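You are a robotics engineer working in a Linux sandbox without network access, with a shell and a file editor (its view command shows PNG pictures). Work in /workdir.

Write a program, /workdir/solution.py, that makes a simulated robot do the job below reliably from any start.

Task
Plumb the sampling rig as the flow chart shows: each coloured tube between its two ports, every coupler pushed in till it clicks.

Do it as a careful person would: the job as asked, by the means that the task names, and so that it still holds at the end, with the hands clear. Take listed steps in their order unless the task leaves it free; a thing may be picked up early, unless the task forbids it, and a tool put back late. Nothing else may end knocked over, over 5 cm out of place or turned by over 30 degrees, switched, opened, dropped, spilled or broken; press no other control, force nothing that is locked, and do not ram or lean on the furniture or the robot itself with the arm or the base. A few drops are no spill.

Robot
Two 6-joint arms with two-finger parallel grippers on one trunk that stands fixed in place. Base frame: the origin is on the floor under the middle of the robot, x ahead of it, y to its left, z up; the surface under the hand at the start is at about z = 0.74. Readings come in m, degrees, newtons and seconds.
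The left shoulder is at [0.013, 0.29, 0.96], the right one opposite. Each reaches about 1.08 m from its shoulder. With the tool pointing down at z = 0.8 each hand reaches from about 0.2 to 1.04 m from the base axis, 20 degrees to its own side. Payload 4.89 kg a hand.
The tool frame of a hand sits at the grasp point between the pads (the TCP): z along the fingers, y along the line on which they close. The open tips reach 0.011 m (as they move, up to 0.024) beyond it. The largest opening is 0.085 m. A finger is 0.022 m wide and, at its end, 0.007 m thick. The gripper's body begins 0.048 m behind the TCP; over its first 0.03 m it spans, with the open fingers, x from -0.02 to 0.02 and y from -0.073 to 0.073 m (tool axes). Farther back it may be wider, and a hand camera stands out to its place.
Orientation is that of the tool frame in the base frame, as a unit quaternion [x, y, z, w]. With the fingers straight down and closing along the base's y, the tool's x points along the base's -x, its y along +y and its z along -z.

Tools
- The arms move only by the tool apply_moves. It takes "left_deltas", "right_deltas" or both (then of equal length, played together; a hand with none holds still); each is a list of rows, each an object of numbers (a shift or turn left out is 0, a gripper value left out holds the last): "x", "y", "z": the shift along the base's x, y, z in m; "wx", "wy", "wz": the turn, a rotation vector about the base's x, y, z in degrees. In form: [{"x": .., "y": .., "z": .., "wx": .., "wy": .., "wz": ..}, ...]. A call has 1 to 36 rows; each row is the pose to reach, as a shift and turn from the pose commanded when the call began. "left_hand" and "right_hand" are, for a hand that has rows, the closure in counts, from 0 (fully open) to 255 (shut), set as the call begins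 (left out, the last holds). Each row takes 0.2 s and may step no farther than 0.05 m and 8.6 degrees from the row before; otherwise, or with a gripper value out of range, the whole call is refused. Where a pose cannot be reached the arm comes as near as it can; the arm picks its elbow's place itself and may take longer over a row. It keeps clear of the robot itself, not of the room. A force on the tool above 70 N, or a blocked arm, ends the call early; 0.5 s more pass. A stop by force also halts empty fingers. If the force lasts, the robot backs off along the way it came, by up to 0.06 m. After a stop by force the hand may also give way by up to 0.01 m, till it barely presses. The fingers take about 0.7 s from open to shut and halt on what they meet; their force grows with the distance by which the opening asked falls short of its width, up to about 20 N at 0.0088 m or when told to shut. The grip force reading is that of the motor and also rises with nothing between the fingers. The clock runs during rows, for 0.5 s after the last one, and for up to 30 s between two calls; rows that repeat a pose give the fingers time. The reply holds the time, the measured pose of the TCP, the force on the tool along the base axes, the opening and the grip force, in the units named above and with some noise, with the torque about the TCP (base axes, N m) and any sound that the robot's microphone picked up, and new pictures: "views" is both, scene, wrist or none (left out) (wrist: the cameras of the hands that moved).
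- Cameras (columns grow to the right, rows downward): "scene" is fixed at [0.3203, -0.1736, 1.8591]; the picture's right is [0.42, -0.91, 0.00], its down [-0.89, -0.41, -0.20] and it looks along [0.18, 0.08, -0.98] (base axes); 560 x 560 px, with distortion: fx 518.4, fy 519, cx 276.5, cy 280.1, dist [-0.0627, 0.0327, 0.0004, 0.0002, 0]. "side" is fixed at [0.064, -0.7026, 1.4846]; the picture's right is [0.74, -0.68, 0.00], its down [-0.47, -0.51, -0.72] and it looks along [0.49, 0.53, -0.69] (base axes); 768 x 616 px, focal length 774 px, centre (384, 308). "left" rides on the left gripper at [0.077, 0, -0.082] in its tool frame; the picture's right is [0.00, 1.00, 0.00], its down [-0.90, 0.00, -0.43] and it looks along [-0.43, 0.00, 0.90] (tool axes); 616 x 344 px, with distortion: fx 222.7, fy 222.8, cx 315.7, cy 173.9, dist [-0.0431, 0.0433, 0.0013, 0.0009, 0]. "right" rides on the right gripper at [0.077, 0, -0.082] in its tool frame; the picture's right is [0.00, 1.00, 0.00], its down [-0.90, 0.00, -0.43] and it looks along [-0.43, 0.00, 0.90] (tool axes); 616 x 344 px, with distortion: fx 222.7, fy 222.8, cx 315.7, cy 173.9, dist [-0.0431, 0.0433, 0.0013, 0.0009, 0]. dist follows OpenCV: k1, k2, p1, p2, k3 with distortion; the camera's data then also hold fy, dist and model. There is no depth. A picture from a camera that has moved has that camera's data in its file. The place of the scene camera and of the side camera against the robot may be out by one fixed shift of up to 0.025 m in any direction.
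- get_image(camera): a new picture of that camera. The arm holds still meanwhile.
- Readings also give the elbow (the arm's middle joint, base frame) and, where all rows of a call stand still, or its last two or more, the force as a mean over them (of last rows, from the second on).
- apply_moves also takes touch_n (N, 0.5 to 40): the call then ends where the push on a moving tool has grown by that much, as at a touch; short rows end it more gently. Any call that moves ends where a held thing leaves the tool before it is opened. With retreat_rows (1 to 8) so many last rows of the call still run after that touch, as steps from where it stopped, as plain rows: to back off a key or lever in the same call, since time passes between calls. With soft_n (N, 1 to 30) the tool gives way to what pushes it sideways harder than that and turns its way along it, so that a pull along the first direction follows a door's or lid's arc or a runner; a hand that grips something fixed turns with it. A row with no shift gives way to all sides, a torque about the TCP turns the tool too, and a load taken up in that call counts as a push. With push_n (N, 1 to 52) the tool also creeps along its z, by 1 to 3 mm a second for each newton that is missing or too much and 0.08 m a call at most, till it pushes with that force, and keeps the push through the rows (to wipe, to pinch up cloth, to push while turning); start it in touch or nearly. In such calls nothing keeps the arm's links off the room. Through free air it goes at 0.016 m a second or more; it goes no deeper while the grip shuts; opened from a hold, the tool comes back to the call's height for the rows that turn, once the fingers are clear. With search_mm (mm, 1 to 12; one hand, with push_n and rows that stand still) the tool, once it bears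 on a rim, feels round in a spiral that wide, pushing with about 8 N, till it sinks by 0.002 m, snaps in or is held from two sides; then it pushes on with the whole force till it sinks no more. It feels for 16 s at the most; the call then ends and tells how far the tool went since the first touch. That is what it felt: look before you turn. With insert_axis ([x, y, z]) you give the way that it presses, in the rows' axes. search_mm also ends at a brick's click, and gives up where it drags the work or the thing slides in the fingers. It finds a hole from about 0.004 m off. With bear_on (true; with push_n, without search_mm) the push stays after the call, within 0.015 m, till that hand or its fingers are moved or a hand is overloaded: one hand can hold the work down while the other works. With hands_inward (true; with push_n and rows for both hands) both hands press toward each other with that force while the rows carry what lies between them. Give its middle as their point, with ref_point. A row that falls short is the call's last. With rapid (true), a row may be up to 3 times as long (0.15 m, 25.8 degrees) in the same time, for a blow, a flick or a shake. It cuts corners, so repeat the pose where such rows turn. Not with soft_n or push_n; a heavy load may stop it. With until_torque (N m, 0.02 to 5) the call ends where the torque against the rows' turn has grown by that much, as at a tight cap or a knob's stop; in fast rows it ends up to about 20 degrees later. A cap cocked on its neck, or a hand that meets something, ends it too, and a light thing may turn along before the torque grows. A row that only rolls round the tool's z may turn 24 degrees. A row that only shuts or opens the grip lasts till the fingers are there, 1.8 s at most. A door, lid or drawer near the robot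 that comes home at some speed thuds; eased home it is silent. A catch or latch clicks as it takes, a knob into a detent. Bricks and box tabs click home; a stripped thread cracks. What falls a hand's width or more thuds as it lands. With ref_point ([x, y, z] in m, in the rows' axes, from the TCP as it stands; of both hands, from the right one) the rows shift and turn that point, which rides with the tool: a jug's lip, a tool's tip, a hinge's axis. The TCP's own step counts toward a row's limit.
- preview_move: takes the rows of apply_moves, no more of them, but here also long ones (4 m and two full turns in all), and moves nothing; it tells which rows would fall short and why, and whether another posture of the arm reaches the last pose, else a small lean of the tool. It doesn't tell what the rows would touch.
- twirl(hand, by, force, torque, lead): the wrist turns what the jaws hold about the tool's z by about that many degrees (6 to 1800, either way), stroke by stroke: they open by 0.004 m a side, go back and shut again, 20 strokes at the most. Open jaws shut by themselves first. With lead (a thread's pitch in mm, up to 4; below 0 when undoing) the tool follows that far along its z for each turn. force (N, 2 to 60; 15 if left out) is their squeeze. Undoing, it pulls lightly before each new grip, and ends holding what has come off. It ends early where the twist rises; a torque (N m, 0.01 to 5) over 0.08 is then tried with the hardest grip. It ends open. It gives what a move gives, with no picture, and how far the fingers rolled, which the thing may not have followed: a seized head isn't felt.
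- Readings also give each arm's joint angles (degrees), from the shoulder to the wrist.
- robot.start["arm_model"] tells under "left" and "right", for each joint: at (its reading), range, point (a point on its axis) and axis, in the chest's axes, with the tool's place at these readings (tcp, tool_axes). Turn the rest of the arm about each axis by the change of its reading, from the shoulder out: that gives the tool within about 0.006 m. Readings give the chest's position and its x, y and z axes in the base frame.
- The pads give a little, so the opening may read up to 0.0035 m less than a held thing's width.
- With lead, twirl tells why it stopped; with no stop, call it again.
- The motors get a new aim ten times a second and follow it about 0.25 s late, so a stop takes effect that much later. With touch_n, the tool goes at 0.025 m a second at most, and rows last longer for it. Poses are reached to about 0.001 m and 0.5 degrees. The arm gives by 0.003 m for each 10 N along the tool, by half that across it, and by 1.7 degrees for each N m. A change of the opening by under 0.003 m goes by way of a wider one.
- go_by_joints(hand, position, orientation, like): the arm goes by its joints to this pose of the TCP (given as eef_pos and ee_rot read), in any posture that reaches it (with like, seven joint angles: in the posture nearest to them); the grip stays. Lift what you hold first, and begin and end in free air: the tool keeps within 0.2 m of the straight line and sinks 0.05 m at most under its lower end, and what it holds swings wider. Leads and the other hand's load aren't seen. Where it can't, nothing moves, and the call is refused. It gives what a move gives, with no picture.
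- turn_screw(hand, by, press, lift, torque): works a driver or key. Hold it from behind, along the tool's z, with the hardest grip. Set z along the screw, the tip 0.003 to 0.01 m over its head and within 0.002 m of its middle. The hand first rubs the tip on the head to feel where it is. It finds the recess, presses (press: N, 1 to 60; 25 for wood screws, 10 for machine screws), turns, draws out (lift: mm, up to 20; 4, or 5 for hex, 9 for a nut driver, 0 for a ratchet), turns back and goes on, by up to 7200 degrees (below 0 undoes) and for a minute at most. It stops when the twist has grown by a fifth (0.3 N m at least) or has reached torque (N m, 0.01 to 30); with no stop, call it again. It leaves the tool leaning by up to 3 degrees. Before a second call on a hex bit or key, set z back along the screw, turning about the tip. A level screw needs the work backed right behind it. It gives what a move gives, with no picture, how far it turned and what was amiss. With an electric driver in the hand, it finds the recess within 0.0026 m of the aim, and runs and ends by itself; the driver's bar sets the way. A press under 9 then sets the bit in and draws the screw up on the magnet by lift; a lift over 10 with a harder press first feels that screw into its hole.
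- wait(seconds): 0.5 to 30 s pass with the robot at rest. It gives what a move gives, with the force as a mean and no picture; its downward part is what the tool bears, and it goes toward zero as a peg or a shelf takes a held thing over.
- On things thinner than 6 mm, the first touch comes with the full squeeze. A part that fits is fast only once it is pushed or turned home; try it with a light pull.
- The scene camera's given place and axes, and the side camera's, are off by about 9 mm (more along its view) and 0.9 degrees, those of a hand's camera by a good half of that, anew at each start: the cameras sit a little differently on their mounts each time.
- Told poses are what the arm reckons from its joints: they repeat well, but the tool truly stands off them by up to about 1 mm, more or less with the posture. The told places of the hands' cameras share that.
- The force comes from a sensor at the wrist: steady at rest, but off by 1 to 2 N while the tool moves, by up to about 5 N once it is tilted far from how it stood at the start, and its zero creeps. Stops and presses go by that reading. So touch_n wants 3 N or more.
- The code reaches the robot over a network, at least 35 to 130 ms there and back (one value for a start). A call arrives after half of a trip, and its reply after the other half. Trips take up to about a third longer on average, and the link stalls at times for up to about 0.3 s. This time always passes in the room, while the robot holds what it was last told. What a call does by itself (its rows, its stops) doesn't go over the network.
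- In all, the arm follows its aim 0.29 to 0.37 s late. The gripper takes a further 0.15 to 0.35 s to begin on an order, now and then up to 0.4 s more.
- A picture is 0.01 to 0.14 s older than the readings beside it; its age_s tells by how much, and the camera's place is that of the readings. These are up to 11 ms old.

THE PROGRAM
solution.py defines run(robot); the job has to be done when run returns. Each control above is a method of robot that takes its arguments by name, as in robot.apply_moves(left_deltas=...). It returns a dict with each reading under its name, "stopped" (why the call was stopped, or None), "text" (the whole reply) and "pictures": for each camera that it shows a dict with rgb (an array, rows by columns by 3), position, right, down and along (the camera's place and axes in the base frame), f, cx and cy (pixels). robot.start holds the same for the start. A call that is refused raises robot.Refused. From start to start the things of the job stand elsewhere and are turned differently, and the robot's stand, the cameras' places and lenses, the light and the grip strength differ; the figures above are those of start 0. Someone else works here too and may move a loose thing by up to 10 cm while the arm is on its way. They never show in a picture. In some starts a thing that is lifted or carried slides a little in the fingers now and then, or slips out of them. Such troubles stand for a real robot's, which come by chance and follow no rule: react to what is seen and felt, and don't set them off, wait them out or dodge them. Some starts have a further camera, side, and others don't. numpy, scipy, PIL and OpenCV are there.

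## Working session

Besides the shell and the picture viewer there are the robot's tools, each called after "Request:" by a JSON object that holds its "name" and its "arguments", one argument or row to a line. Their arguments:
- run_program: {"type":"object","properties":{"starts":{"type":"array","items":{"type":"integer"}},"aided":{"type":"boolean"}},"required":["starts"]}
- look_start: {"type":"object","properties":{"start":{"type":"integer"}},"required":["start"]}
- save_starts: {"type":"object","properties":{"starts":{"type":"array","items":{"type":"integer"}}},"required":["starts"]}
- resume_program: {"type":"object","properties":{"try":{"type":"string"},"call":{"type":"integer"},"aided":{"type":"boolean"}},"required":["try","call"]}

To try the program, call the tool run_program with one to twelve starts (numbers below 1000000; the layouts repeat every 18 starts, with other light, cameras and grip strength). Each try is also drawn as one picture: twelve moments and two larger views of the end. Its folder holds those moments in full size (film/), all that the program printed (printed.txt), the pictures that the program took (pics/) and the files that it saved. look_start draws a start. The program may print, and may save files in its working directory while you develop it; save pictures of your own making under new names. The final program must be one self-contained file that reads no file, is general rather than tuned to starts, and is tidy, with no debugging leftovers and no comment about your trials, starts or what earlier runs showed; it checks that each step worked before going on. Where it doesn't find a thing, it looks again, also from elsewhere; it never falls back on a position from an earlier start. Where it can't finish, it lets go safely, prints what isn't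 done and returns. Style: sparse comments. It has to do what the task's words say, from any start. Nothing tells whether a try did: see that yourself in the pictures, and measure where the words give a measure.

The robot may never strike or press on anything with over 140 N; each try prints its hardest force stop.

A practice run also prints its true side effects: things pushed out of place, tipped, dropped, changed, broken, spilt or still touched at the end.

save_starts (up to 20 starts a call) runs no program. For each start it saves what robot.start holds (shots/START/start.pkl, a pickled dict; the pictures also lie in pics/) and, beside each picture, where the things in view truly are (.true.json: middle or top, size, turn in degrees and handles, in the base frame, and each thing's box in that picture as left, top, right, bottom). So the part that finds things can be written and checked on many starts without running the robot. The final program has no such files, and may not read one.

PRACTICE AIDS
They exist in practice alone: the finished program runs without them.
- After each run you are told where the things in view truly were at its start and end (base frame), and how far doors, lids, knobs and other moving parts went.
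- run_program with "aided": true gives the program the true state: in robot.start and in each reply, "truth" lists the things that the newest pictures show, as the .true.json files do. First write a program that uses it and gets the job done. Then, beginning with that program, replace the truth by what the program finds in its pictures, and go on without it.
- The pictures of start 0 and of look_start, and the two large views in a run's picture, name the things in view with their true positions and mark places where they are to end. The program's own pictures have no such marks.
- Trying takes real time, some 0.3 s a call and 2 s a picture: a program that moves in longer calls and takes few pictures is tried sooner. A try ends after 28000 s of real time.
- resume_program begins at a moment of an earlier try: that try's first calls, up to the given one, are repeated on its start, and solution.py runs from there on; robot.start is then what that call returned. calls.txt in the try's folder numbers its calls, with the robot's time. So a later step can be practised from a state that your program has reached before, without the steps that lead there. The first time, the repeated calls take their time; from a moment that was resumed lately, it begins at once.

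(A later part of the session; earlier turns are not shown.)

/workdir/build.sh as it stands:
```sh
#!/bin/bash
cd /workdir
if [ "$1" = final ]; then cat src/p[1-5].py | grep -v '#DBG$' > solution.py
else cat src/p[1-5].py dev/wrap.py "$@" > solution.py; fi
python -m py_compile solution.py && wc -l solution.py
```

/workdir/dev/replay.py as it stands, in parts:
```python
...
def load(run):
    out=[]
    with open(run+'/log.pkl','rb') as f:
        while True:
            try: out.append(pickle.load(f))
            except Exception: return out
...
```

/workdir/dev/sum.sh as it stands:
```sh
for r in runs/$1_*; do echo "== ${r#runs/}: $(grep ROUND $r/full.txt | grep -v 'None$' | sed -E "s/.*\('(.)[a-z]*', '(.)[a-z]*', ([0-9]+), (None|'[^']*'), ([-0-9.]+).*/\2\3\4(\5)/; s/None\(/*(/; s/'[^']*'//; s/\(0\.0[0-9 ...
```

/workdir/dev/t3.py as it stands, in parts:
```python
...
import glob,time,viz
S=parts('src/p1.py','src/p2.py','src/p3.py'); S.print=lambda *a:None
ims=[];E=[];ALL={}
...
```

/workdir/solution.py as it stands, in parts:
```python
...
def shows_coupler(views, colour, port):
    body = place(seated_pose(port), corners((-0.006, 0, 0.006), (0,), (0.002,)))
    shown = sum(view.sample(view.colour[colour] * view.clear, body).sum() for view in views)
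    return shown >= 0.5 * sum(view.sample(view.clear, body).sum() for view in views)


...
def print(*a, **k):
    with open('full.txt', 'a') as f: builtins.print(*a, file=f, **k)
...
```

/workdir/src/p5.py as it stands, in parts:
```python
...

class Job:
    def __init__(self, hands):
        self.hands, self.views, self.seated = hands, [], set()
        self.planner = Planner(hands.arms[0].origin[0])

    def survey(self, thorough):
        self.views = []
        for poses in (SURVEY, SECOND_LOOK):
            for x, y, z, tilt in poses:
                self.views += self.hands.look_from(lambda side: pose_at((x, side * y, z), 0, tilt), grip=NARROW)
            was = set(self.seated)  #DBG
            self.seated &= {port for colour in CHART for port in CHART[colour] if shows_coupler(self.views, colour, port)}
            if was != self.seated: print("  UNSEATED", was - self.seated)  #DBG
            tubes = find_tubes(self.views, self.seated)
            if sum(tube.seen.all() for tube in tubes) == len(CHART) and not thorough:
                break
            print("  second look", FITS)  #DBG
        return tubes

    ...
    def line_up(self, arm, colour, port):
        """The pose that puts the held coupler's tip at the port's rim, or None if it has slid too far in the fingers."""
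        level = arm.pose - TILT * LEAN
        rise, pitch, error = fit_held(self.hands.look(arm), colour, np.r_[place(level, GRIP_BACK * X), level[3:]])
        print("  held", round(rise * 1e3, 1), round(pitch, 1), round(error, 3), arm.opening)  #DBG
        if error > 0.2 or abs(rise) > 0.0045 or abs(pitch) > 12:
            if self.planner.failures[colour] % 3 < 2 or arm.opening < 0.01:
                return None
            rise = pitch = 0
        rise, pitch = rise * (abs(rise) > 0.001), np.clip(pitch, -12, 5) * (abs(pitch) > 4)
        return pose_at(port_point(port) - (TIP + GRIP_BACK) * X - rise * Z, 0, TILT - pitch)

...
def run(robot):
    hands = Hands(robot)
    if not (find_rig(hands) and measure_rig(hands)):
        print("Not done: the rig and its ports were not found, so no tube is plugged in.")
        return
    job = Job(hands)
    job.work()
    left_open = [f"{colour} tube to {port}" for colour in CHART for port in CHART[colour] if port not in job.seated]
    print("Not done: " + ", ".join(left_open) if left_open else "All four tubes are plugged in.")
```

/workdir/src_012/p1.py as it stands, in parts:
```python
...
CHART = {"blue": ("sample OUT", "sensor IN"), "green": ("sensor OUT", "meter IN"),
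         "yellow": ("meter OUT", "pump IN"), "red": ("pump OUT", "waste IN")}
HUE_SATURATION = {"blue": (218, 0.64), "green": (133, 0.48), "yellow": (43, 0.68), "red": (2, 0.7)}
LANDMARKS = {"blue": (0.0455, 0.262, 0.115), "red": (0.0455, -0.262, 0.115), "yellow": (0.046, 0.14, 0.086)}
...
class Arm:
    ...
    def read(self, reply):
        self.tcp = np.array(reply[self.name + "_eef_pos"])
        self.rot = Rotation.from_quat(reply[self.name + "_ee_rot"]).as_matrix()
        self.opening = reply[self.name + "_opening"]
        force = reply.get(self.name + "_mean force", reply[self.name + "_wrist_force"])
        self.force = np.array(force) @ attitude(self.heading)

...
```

Request:
{"name": "run_program", "arguments": {
  "starts": [3,22,25,31,35,37,59,62],
  "aided": true
}}

```text
start 3: the program ran to its end; ended at 659 s after 412 calls; force stops 0; side effects: none; picture: runs/013_start3/film.png
truly, at the start (base frame, m): blue tube middle [0.564, 0.252, 0.743]; blue tube coupler middle [0.534, 0.413, 0.747], turned 18.0 degrees; blue tube coupler middle [0.606, 0.095, 0.747], turned 16.0 degrees; green tube middle [0.556, 0.141, 0.745]; green tube coupler middle [0.588, 0.301, 0.747], turned -99.0 degrees; green tube coupler middle [0.543, -0.021, 0.747], turned 8.0 degrees; yellow tube middle [0.621, -0.343, 0.743]; yellow tube coupler middle [0.596, -0.182, 0.747], turned 10.0 degrees; yellow tube coupler middle [0.628, -0.506, 0.747], turned 4.0 degrees; red tube middle [0.595, -0.394, 0.745]; red tube coupler middle [0.657, -0.243, 0.747], turned -114.0 degrees; red tube coupler middle [0.526, -0.542, 0.747], turned -12.0 degrees; flow chart middle [0.936, -0.172, 0.873], turned -98.0 degrees
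truly, at the end (base frame, m): blue tube middle [0.581, 0.137, 0.778]; blue tube coupler middle [0.663, 0.212, 0.785], turned 59.0 degrees; blue tube coupler middle [0.663, 0.06, 0.785], turned -86.0 degrees; green tube middle [0.579, 0.051, 0.774]; green tube coupler middle [0.663, 0.121, 0.785], turned -86.0 degrees; green tube coupler middle [0.662, -0.02, 0.785], turned 102.0 degrees; yellow tube middle [0.578, -0.15, 0.777]; yellow tube coupler middle [0.663, -0.08, 0.785], turned -106.0 degrees; yellow tube coupler middle [0.663, -0.22, 0.785], turned -109.0 degrees; red tube middle [0.58, -0.237, 0.786]; red tube coupler middle [0.663, -0.16, 0.785], turned -91.0 degrees; red tube coupler middle [0.664, -0.312, 0.785], turned -89.0 degrees
All four tubes are plugged in. rounds 16 failed 4 cpu 97

start 22: the program ran to its end; ended at 536 s after 337 calls; force stops 0; side effects: none; picture: runs/013_start22/film.png
truly, at the start (base frame, m): blue tube middle [0.43, 0.318, 0.743]; blue tube coupler middle [0.377, 0.472, 0.747], turned 26.0 degrees; blue tube coupler middle [0.494, 0.168, 0.747], turned 25.0 degrees; green tube middle [0.512, 0.262, 0.743]; green tube coupler middle [0.479, 0.422, 0.747], turned 18.0 degrees; green tube coupler middle [0.557, 0.105, 0.747], turned 17.0 degrees; yellow tube middle [0.387, -0.128, 0.743]; yellow tube coupler middle [0.357, 0.032, 0.747], turned 12.0 degrees; yellow tube coupler middle [0.404, -0.291, 0.747], turned 12.0 degrees; red tube middle [0.478, -0.258, 0.743]; red tube coupler middle [0.485, -0.095, 0.747], turned -2.0 degrees; red tube coupler middle [0.457, -0.42, 0.747], turned -1.0 degrees
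truly, at the end (base frame, m): blue tube middle [0.481, 0.187, 0.778]; blue tube coupler middle [0.564, 0.262, 0.785], turned -100.0 degrees; blue tube coupler middle [0.563, 0.11, 0.785], turned 113.0 degrees; green tube middle [0.48, 0.1, 0.775]; green tube coupler middle [0.564, 0.17, 0.785], turned -94.0 degrees; green tube coupler middle [0.564, 0.03, 0.785], turned -59.0 degrees; yellow tube middle [0.479, -0.1, 0.779]; yellow tube coupler middle [0.564, -0.03, 0.785], turned -162.0 degrees; yellow tube coupler middle [0.564, -0.17, 0.785], turned -58.0 degrees; red tube middle [0.48, -0.186, 0.776]; red tube coupler middle [0.563, -0.11, 0.785], turned 104.0 degrees; red tube coupler middle [0.563, -0.262, 0.785], turned -88.0 degrees
All four tubes are plugged in. rounds 13 failed 4 cpu 74

start 25: the program ran to its end; ended at 564 s after 359 calls; force stops 0; side effects: none; picture: runs/013_start25/film.png
truly, at the start (base frame, m): blue tube middle [0.308, 0.155, 0.743]; blue tube coupler middle [0.334, 0.316, 0.747], turned -2.0 degrees; blue tube coupler middle [0.293, -0.008, 0.747], turned -4.0 degrees; green tube middle [0.477, 0.149, 0.743]; green tube coupler middle [0.455, 0.31, 0.747], turned 14.0 degrees; green tube coupler middle [0.514, -0.01, 0.747], turned 14.0 degrees; yellow tube middle [0.384, -0.2, 0.743]; yellow tube coupler middle [0.375, -0.037, 0.747], turned 4.0 degrees; yellow tube coupler middle [0.379, -0.363, 0.747], turned 4.0 degrees; red tube middle [0.431, -0.306, 0.743]; red tube coupler middle [0.481, -0.151, 0.747], turned -17.0 degrees; red tube coupler middle [0.368, -0.457, 0.747], turned -16.0 degrees; flow chart middle [0.847, 0.037, 0.873], turned -81.0 degrees
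truly, at the end (base frame, m): blue tube middle [0.431, 0.136, 0.778]; blue tube coupler middle [0.514, 0.212, 0.785], turned -90.0 degrees; blue tube coupler middle [0.513, 0.06, 0.785], turned 124.0 degrees; green tube middle [0.43, 0.051, 0.774]; green tube coupler middle [0.514, 0.12, 0.785], turned 135.0 degrees; green tube coupler middle [0.513, -0.02, 0.785], turned -90.0 degrees; yellow tube middle [0.429, -0.149, 0.776]; yellow tube coupler middle [0.513, -0.08, 0.785], turned -109.0 degrees; yellow tube coupler middle [0.513, -0.22, 0.785], turned -90.0 degrees; red tube middle [0.431, -0.236, 0.778]; red tube coupler middle [0.513, -0.16, 0.785], turned -178.0 degrees; red tube coupler middle [0.514, -0.312, 0.785], turned -92.0 degrees
All four tubes are plugged in. rounds 14 failed 4 cpu 78

start 31: the program ran to its end; ended at 596 s after 372 calls; force stops 0; side effects: none; picture: runs/013_start31/film.png
truly, at the start (base frame, m): blue tube middle [0.406, 0.057, 0.743]; blue tube coupler middle [0.416, 0.219, 0.747], turned 4.0 degrees; blue tube coupler middle [0.409, -0.106, 0.747], turned 2.0 degrees; green tube middle [0.61, 0.147, 0.743]; green tube coupler middle [0.571, 0.305, 0.747], turned 20.0 degrees; green tube coupler middle [0.662, -0.008, 0.747], turned 20.0 degrees; yellow tube middle [0.639, -0.28, 0.743]; yellow tube coupler middle [0.575, -0.13, 0.747], turned 27.0 degrees; yellow tube coupler middle [0.691, -0.435, 0.747], turned 25.0 degrees; red tube middle [0.568, -0.359, 0.744]; red tube coupler middle [0.621, -0.205, 0.752], turned 33.0 degrees; red tube coupler middle [0.505, -0.51, 0.747], turned -12.0 degrees; flow chart middle [0.907, 0.024, 0.873], turned -102.0 degrees
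truly, at the end (base frame, m): blue tube middle [0.581, 0.137, 0.777]; blue tube coupler middle [0.663, 0.212, 0.785], turned -8.0 degrees; blue tube coupler middle [0.663, 0.06, 0.785], turned -95.0 degrees; green tube middle [0.58, 0.051, 0.773]; green tube coupler middle [0.663, 0.12, 0.785], turned 87.0 degrees; green tube coupler middle [0.663, -0.02, 0.785], turned -90.0 degrees; yellow tube middle [0.58, -0.149, 0.776]; yellow tube coupler middle [0.664, -0.08, 0.785], turned -76.0 degrees; yellow tube coupler middle [0.664, -0.22, 0.785], turned -70.0 degrees; red tube middle [0.58, -0.235, 0.779]; red tube coupler middle [0.663, -0.16, 0.785], turned -164.0 degrees; red tube coupler middle [0.663, -0.312, 0.785], turned -89.0 degrees
All four tubes are plugged in. rounds 15 failed 3 cpu 91

start 35: the program ran to its end; ended at 571 s after 365 calls; force stops 0; side effects: none; picture: runs/013_start35/film.png
truly, at the start (base frame, m): blue tube middle [0.39, 0.266, 0.743]; blue tube coupler middle [0.398, 0.429, 0.747], turned 5.0 degrees; blue tube coupler middle [0.395, 0.103, 0.747], turned 3.0 degrees; green tube middle [0.563, 0.23, 0.743]; green tube coupler middle [0.606, 0.387, 0.747], turned -9.0 degrees; green tube coupler middle [0.534, 0.069, 0.747], turned -9.0 degrees; yellow tube middle [0.462, -0.144, 0.743]; yellow tube coupler middle [0.494, 0.017, 0.747], turned 3.0 degrees; yellow tube coupler middle [0.448, -0.306, 0.747], turned 10.0 degrees; red tube middle [0.492, -0.118, 0.745]; red tube coupler middle [0.42, 0.026, 0.747], turned -57.0 degrees; red tube coupler middle [0.523, -0.276, 0.747], turned 16.0 degrees; flow chart middle [0.905, 0.022, 0.873], turned -86.0 degrees
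truly, at the end (base frame, m): blue tube middle [0.53, 0.234, 0.777]; blue tube coupler middle [0.613, 0.312, 0.785], turned -89.0 degrees; blue tube coupler middle [0.613, 0.16, 0.785], turned 42.0 degrees; green tube middle [0.529, 0.15, 0.775]; green tube coupler middle [0.613, 0.22, 0.785], turned -91.0 degrees; green tube coupler middle [0.613, 0.08, 0.785], turned 4.0 degrees; yellow tube middle [0.529, -0.05, 0.775]; yellow tube coupler middle [0.613, 0.02, 0.785], turned -101.0 degrees; yellow tube coupler middle [0.613, -0.12, 0.785], turned 142.0 degrees; red tube middle [0.53, -0.137, 0.778]; red tube coupler middle [0.613, -0.06, 0.785], turned -88.0 degrees; red tube coupler middle [0.614, -0.212, 0.785], turned 87.0 degrees
All four tubes are plugged in. rounds 14 failed 4 cpu 77

start 37: the program ran to its end; ended at 576 s after 355 calls; force stops 0; side effects: none; picture: runs/013_start37/film.png
truly, at the start (base frame, m): blue tube middle [0.441, 0.319, 0.743]; blue tube coupler middle [0.439, 0.482, 0.747], turned 8.0 degrees; blue tube coupler middle [0.456, 0.156, 0.747], turned 7.0 degrees; green tube middle [0.567, 0.359, 0.743]; green tube coupler middle [0.511, 0.512, 0.747], turned 26.0 degrees; green tube coupler middle [0.636, 0.211, 0.747], turned 26.0 degrees; yellow tube middle [0.579, -0.088, 0.743]; yellow tube coupler middle [0.512, 0.061, 0.747], turned 25.0 degrees; yellow tube coupler middle [0.633, -0.242, 0.747], turned 25.0 degrees; red tube middle [0.469, -0.18, 0.743]; red tube coupler middle [0.482, -0.017, 0.747], turned -3.0 degrees; red tube coupler middle [0.443, -0.341, 0.747], turned -3.0 degrees
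truly, at the end (base frame, m): blue tube middle [0.582, 0.287, 0.778]; blue tube coupler middle [0.664, 0.362, 0.785], turned 66.0 degrees; blue tube coupler middle [0.664, 0.21, 0.785], turned -74.0 degrees; green tube middle [0.579, 0.202, 0.774]; green tube coupler middle [0.663, 0.27, 0.785], turned -85.0 degrees; green tube coupler middle [0.663, 0.13, 0.785], turned -90.0 degrees; yellow tube middle [0.58, 0.0, 0.775]; yellow tube coupler middle [0.664, 0.07, 0.785], turned -56.0 degrees; yellow tube coupler middle [0.664, -0.07, 0.785], turned -92.0 degrees; red tube middle [0.58, -0.086, 0.778]; red tube coupler middle [0.663, -0.01, 0.785], turned -114.0 degrees; red tube coupler middle [0.663, -0.162, 0.785], turned -98.0 degrees
All four tubes are plugged in. rounds 14 failed 4 cpu 84

start 59: the program ran to its end; ended at 540 s after 336 calls; force stops 0; side effects: none; picture: runs/013_start59/film.png
truly, at the start (base frame, m): blue tube middle [0.332, 0.308, 0.743]; blue tube coupler middle [0.368, 0.467, 0.747], turned -6.0 degrees; blue tube coupler middle [0.307, 0.147, 0.747], turned -7.0 degrees; green tube middle [0.477, 0.287, 0.743]; green tube coupler middle [0.432, 0.444, 0.747], turned 22.0 degrees; green tube coupler middle [0.535, 0.135, 0.747], turned 22.0 degrees; yellow tube middle [0.56, -0.219, 0.743]; yellow tube coupler middle [0.553, -0.056, 0.747], turned 9.0 degrees; yellow tube coupler middle [0.561, -0.383, 0.747], turned 13.0 degrees; red tube middle [0.383, -0.037, 0.743]; red tube coupler middle [0.401, 0.125, 0.747], turned -5.0 degrees; red tube coupler middle [0.353, -0.197, 0.747], turned -4.0 degrees; flow chart middle [0.782, -0.003, 0.873], turned -100.0 degrees; sealed tubing carton middle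 [0.975, 0.48, 0.77], turned -83.0 degrees
truly, at the end (base frame, m): blue tube middle [0.481, 0.236, 0.778]; blue tube coupler middle [0.564, 0.312, 0.785], turned -96.0 degrees; blue tube coupler middle [0.563, 0.16, 0.785], turned -35.0 degrees; green tube middle [0.48, 0.15, 0.775]; green tube coupler middle [0.563, 0.22, 0.785], turned -91.0 degrees; green tube coupler middle [0.564, 0.08, 0.785], turned -61.0 degrees; yellow tube middle [0.479, -0.05, 0.775]; yellow tube coupler middle [0.564, 0.02, 0.785], turned -87.0 degrees; yellow tube coupler middle [0.563, -0.12, 0.785], turned -89.0 degrees; red tube middle [0.48, -0.136, 0.778]; red tube coupler middle [0.563, -0.06, 0.785], turned 16.0 degrees; red tube coupler middle [0.564, -0.212, 0.785], turned 22.0 degrees
All four tubes are plugged in. rounds 13 failed 4 cpu 72

start 62: the program ran to its end; ended at 614 s after 376 calls; force stops 0; side effects: none; picture: runs/013_start62/film.png
truly, at the start (base frame, m): blue tube middle [0.527, 0.15, 0.743]; blue tube coupler middle [0.535, 0.313, 0.747], turned 4.0 degrees; blue tube coupler middle [0.531, -0.013, 0.747], turned 3.0 degrees; green tube middle [0.356, 0.055, 0.743]; green tube coupler middle [0.368, 0.218, 0.747], turned 2.0 degrees; green tube coupler middle [0.358, -0.108, 0.747], turned 2.0 degrees; yellow tube middle [0.381, -0.196, 0.743]; yellow tube coupler middle [0.377, -0.033, 0.747], turned 3.0 degrees; yellow tube coupler middle [0.372, -0.359, 0.747], turned 3.0 degrees; red tube middle [0.474, -0.32, 0.743]; red tube coupler middle [0.523, -0.164, 0.747], turned -16.0 degrees; red tube coupler middle [0.412, -0.471, 0.747], turned -16.0 degrees
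truly, at the end (base frame, m): blue tube middle [0.531, 0.135, 0.774]; blue tube coupler middle [0.613, 0.212, 0.785], turned -89.0 degrees; blue tube coupler middle [0.613, 0.06, 0.785], turned -96.0 degrees; green tube middle [0.529, 0.049, 0.778]; green tube coupler middle [0.613, 0.12, 0.785], turned 92.0 degrees; green tube coupler middle [0.613, -0.02, 0.785], turned -68.0 degrees; yellow tube middle [0.529, -0.15, 0.775]; yellow tube coupler middle [0.613, -0.08, 0.785], turned -42.0 degrees; yellow tube coupler middle [0.613, -0.22, 0.785], turned -89.0 degrees; red tube middle [0.53, -0.236, 0.779]; red tube coupler middle [0.613, -0.16, 0.785], turned -83.0 degrees; red tube coupler middle [0.614, -0.312, 0.785], turned -75.0 degrees
All four tubes are plugged in. rounds 15 failed 4 cpu 94
```

```bash
cd /workdir && bash dev/sum.sh 013
```

```text
== 013_start22: r17 r1 r17 g1(0.66) g1(0.96) b17(0.99) g17(0.13) g1 b17(0.35) b1 y17 y1  snaps 8 second 0 search 2
    r1:  INJECT refuse
    r1:  SET DOWN [-0.07, -0.38, 0.01, -50.0, 15.0, 0.0] 0.007
    r1:  FAILED
    r4:  INJECT drop 3 12 0.0
    r4:  FAILED
    r5:  INJECT refuse
    r5:  SET DOWN [-0.19, 0.29, 0.01, 100.0, 15.0, 0.0] 0.007
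    r5:  FAILED
    r6:  INJECT refuse
    r6:  SET DOWN [-0.15, -0.01, 0.01, -50.0, 15.0, 0.0] 0.007
    r6:  FAILED
    r7:  INJECT offset (-0.006, 0, 0)
== 013_start25: r17*(-3.42) y1 y17 y17(0.3) r1(0.21) r17 r17 r17(-1.0) r17(-1.0) g1(1.84) g17(0.16) b17 b1  snaps 9 second 0 search 1
    r2:  INJECT doubt True
    r3:  INJECT refuse
    r3:  SET DOWN [-0.15, -0.21, 0.01, -50.0, 15.0, 0.0] 0.007
    r3:  FAILED
    r6:  INJECT refuse
    r6:  SET DOWN [-0.07, -0.26, 0.01, 0.0, 15.0, 0.0] 0.007
    r6:  FAILED
    r7:  INJECT slip half in
    r7:  FAILED
    r8:  INJECT slip half in
    r8:  FAILED
== 013_start3: r10*(-2.25) r6*(-2.29) g1*(-4.94) g17 g1 y17 y17(0.27) y17(-1.0) y1*(-2.16) y1 r1 r17 b1(1.05) b10*(-2.92) b17  snaps 10 second 0 search 0
    r1:  INJECT drop 1 6 0.0
    r1:  FAILED
    r2:  INJECT drop 5 6 0.0024
    r2:  SET DOWN [-0.19, -0.24, 0.0, -80.42, 0.0, 0.0] 0.008
    r2:  FAILED
    r6:  INJECT doubt True
    r6:  INJECT doubt True
    r6:  SET DOWN [-0.11, -0.25, 0.01, -100.0, 15.0, 0.0] 0.007
    r6:  FAILED
    r7:  INJECT slip half in
    r7:  FAILED
== 013_start31: r17*(-3.83) g1(1.35) y17*(-3.44) g17 g17(0.3) y17 y4*(-5.41) y1 y1(-1.0) r1 r17 r17 b1(0.36) b17  snaps 8 second 0 search 1
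    r2:  INJECT offset (0, 0, 0.005)
    r4:  INJECT refuse
    r4:  SET DOWN [-0.07, 0.03, 0.01, -50.0, 15.0, 0.0] 0.007
    r4:  FAILED
    r8:  INJECT slip half in
    r8:  FAILED
    r9:  INJECT offset (0, 0, 0.0035)
    r11:  INJECT refuse
    r11:  SET DOWN [-0.07, -0.26, 0.01, 0.0, 15.0, 0.0] 0.007
    r11:  FAILED
== 013_start35: r17*(-3.64) y17 y1 y1(0.3) r17 r1 r1(0.3) g17(0.22) g17 g1 b1 b17(0.15) b1  snaps 9 second 0 search 0
    r3:  INJECT doubt True
    r3:  INJECT refuse
    r3:  SET DOWN [-0.15, 0.05, 0.01, 50.0, 15.0, 0.0] 0.007
    r3:  FAILED
    r6:  INJECT refuse
    r6:  SET DOWN [-0.19, -0.07, 0.01, 100.0, 15.0, 0.0] 0.007
    r6:  FAILED
    r8:  INJECT refuse
    r8:  SET DOWN [-0.15, 0.11, 0.01, -100.0, 15.0, 0.0] 0.008
    r8:  FAILED
    r11:  INJECT drop 11 12 0.0
    r11:  FAILED
== 013_start37: g1(0.36) g17 g17 g17(0.3) g15*(-1.97) g17(0.39) b1 b1(-1.0) b17 y1 y17 r17 r1  snaps 8 second 0 search 1
    r2:  INJECT offset (0.006, 0, 0)
    r2:  SET DOWN [-0.07, 0.03, 0.01, -50.0, 15.0, 0.0] 0.008
    r2:  FAILED
    r3:  INJECT offset (0, 0, 0.005)
    r3:  INJECT refuse
    r3:  SET DOWN [-0.07, 0.03, 0.01, -50.0, 15.0, 0.0] 0.011
    r3:  FAILED
    r4:  INJECT refuse
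    r4:  SET DOWN [-0.07, 0.03, 0.01, -50.0, 15.0, 0.0] 0.008
    r4:  FAILED
    r7:  INJECT slip half in
    r7:  FAILED
== 013_start59: y17(1.26) y17(0.16) y1 y1(0.3) r17 r1 g1(1.3) g17 g1 g1 b17 b1  snaps 8 second 0 search 2
    r1:  INJECT refuse
    r1:  SET DOWN [-0.15, -0.33, 0.01, -100.0, 15.0, 0.0] 0.007
    r1:  FAILED
    r3:  INJECT offset (0, 0, 0.005)
    r3:  SET DOWN [-0.07, 0.01, 0.01, 50.0, 15.0, 0.0] 0.012
    r3:  FAILED
    r7:  INJECT offset (0, 0, 0.005)
    r7:  INJECT refuse
    r7:  SET DOWN [-0.11, 0.33, 0.01, 50.0, 15.0, 0.0] 0.012
    r7:  FAILED
    r9:  INJECT drop 11 12 0.0
    r9:  FAILED
== 013_start62: r17 r17 b1 r1 b17 b1 g1(2.72) y17*(-4.89) g17 y1(0.44) r17*(-2.68) y17 r1 r17  snaps 8 second 0 search 1
    r1:  INJECT refuse
    r1:  SET DOWN [-0.11, -0.26, 0.01, -50.0, 15.0, 0.0] 0.007
    r1:  FAILED
    r2:  INJECT refuse
    r2:  SET DOWN [-0.11, -0.34, 0.01, -50.0, 15.0, 0.0] 0.008
    r2:  FAILED
    r3:  INJECT offset (0, 0, 0.005)
    r3:  INJECT drop 1 12 0.0
    r3:  FAILED
    r4:  INJECT refuse
    r4:  SET DOWN [-0.15, -0.15, 0.01, 100.0, 15.0, 0.0] 0.007
    r4:  FAILED
```

Request:
{"name": "save_starts", "arguments": {
  "starts": [1234,20011,333333,500002,765431,999999]
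}}

```text
shots/1234: start.pkl, pics/000_scene.true.json, pics/000_right.true.json, pics/000_left.true.json, pics/000_side.true.json
shots/20011: start.pkl, pics/000_scene.true.json, pics/000_right.true.json, pics/000_left.true.json, pics/000_side.true.json
shots/333333: start.pkl, pics/000_scene.true.json, pics/000_right.true.json, pics/000_left.true.json, pics/000_side.true.json
shots/500002: start.pkl, pics/000_scene.true.json, pics/000_right.true.json, pics/000_left.true.json, pics/000_side.true.json
shots/765431: start.pkl, pics/000_scene.true.json, pics/000_right.true.json, pics/000_left.true.json, pics/000_side.true.json
shots/999999: start.pkl, pics/000_scene.true.json, pics/000_right.true.json, pics/000_left.true.json, pics/000_side.true.json
```

```bash
cd /workdir && ./build.sh final && awk 'length>120{print FILENAME": "FNR": "length}' solution.py; python -m pyflakes solution.py 2>&1 | head; grep -n "print(\|#" solution.py; ls shots/1234 shots/1234/pics
```

```text
1110 solution.py
solution.py: 945: 122
solution.py: 998: 121
python3.13: No module named pyflakes
618:# A move with no port only shifts the tube; one with no way pushes home a coupler that is already in its port.
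1105:        print("Not done: the rig and its ports were not found, so no tube is plugged in.")
1110:    print("Not done: " + ", ".join(left_open) if left_open else "All four tubes are plugged in.")
shots/1234:
pics
start.pkl

shots/1234/pics:
000_left.json
000_left.png
000_left.true.json
000_right.json
000_right.png
000_right.true.json
000_scene.json
000_scene.png
000_scene.true.json
000_side.json
000_side.png
000_side.true.json
```

```bash
cd /workdir && python - <<'E'
import json,cv2,numpy as np
ims=[]
for s in (1234,20011,333333,500002,765431,999999):
    for cam in ('side','scene'):
        T=json.load(open(f'shots/{s}/pics/000_{cam}.true.json'))
        T=T if isinstance(T,list) else T.get('things',T)
        c=[t for t in T if 'chart' in t['name']]
        if c:
            im=cv2.imread(f'shots/{s}/pics/000_{cam}.png'); b=[v for k,v in c[0].items() if 'box' in k][0]
            l,t,r,bo=map(int,b); ims.append(cv2.resize(im[max(t-5,0):bo+5,max(l-5,0):r+5],(520,460),interpolation=cv2.INTER_CUBIC)); break
    else: ims.append(cv2.resize(cv2.imread(f'shots/{s}/pics/000_side.png')[50:400,300:700],(520,460)))
cv2.imwrite('v/b.png',np.vstack([np.hstack(ims[i:i+3]) for i in (0,3)]))
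E
```

```text
(no output)
```

View /workdir/v/b.png

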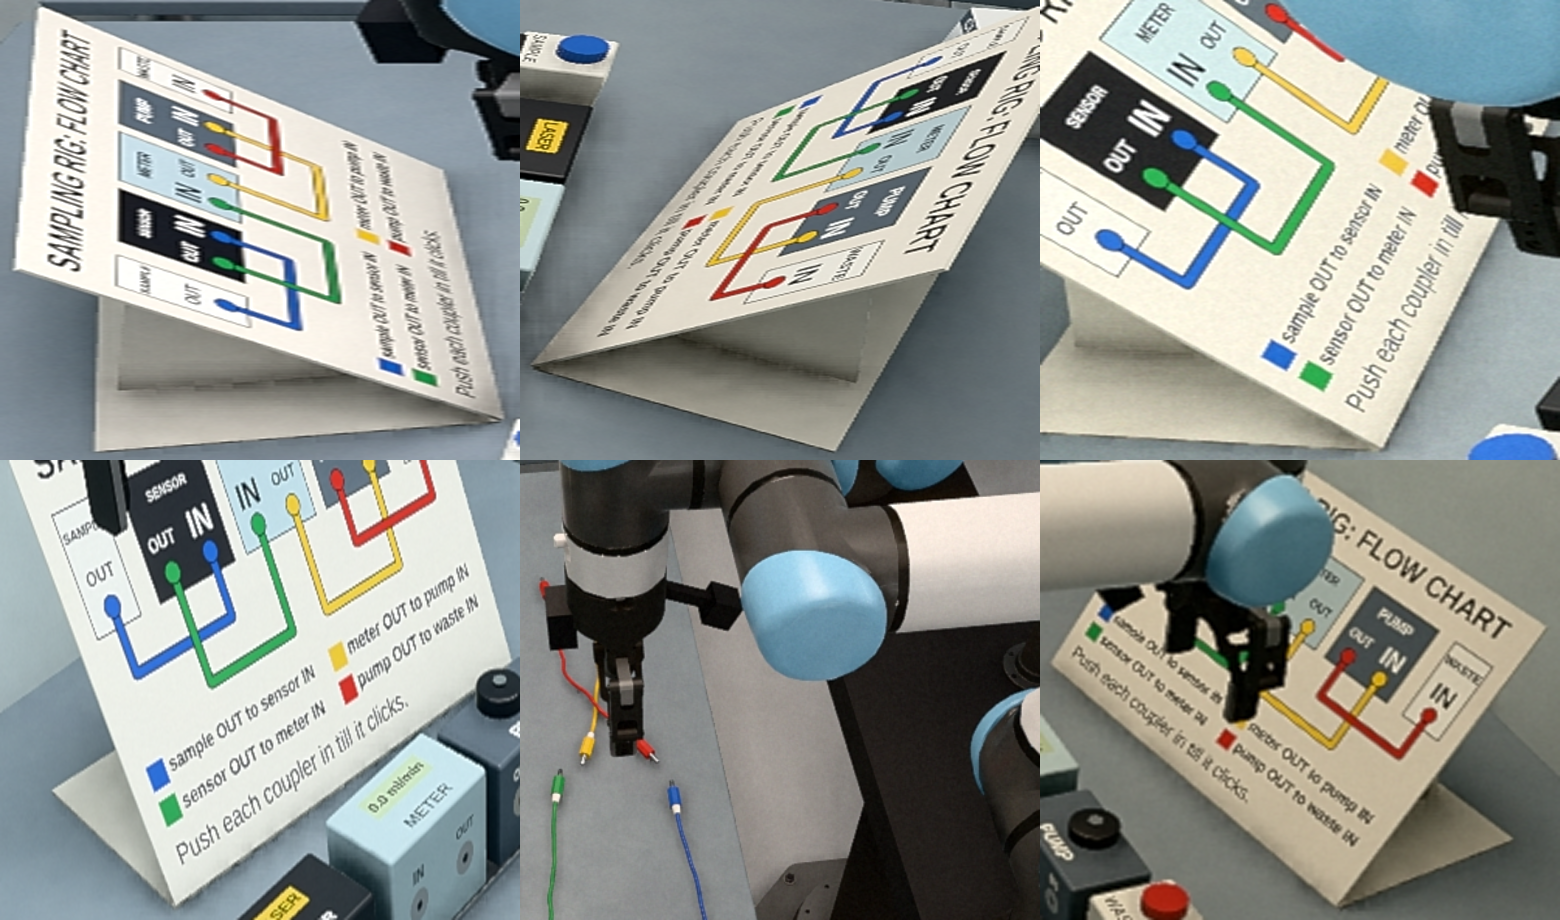

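```bash
cd /workdir && python - <<'E'
def sub(f,a,b):
    s=open(f).read(); assert s.count(a)==1,(f,a,s.count(a)); open(f,'w').write(s.replace(a,b))
sub('src/p5.py',"""            self.seated &= {port for colour in CHART for port in CHART[colour] if shows_coupler(self.views, colour, port)}
""","""            self.seated &= {port for colour, port in CONNECTIONS if shows_coupler(self.views, colour, port)}
""")
sub('src/p5.py',"for colour in CHART for port in CHART[colour] if port not in job.seated","for colour, port in CONNECTIONS if port not in job.seated")
sub('src/p1.py',"HUE_SATURATION = {","CONNECTIONS = [(colour, port) for colour, ports in CHART.items() for port in ports]\nHUE_SATURATION = {")
sub('src/p5.py',"or None if it has slid too far in the fingers.","or None if it has slid too far.")
sub('src/p5.py',"class Job:\n",'class Job:\n    """Looks at the bench, makes one move, and looks again, till every coupler is seated."""\n\n')
E
./build.sh final && awk 'length>120{print FILENAME": "FNR": "length}' solution.py; python - <<'E'
import ast,re,collections
s=open('/workdir/solution.py').read(); t=ast.parse(s)
c=collections.Counter(re.findall(r'[A-Za-z_]\w*',s))
names=set()
for n in ast.walk(t):
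    if isinstance(n,(ast.FunctionDef,ast.ClassDef)): names.add(n.name)
    if isinstance(n,ast.Name) and isinstance(n.ctx,ast.Store): names.add(n.id)
    if isinstance(n,ast.alias): names.add(n.asname or n.name)
    if isinstance(n,ast.Attribute) and isinstance(n.ctx,ast.Store): names.add(n.attr)
print('used once:',[n for n in names if c[n]==1])
import builtins
args={a.arg for n in ast.walk(t) if isinstance(n,ast.arguments) for a in n.args+n.kwonlyargs+[x for x in (n.vararg,n.kwarg) if x]}
print('undefined:',{n.id for n in ast.walk(t) if isinstance(n,ast.Name)}-names-args-set(dir(builtins)))
print(re.findall(r'\n{4,}',s), 'truth' in s, 'open(' in s)
E
```

```text
1113 solution.py
used once: []
undefined: set()
[] False False
```

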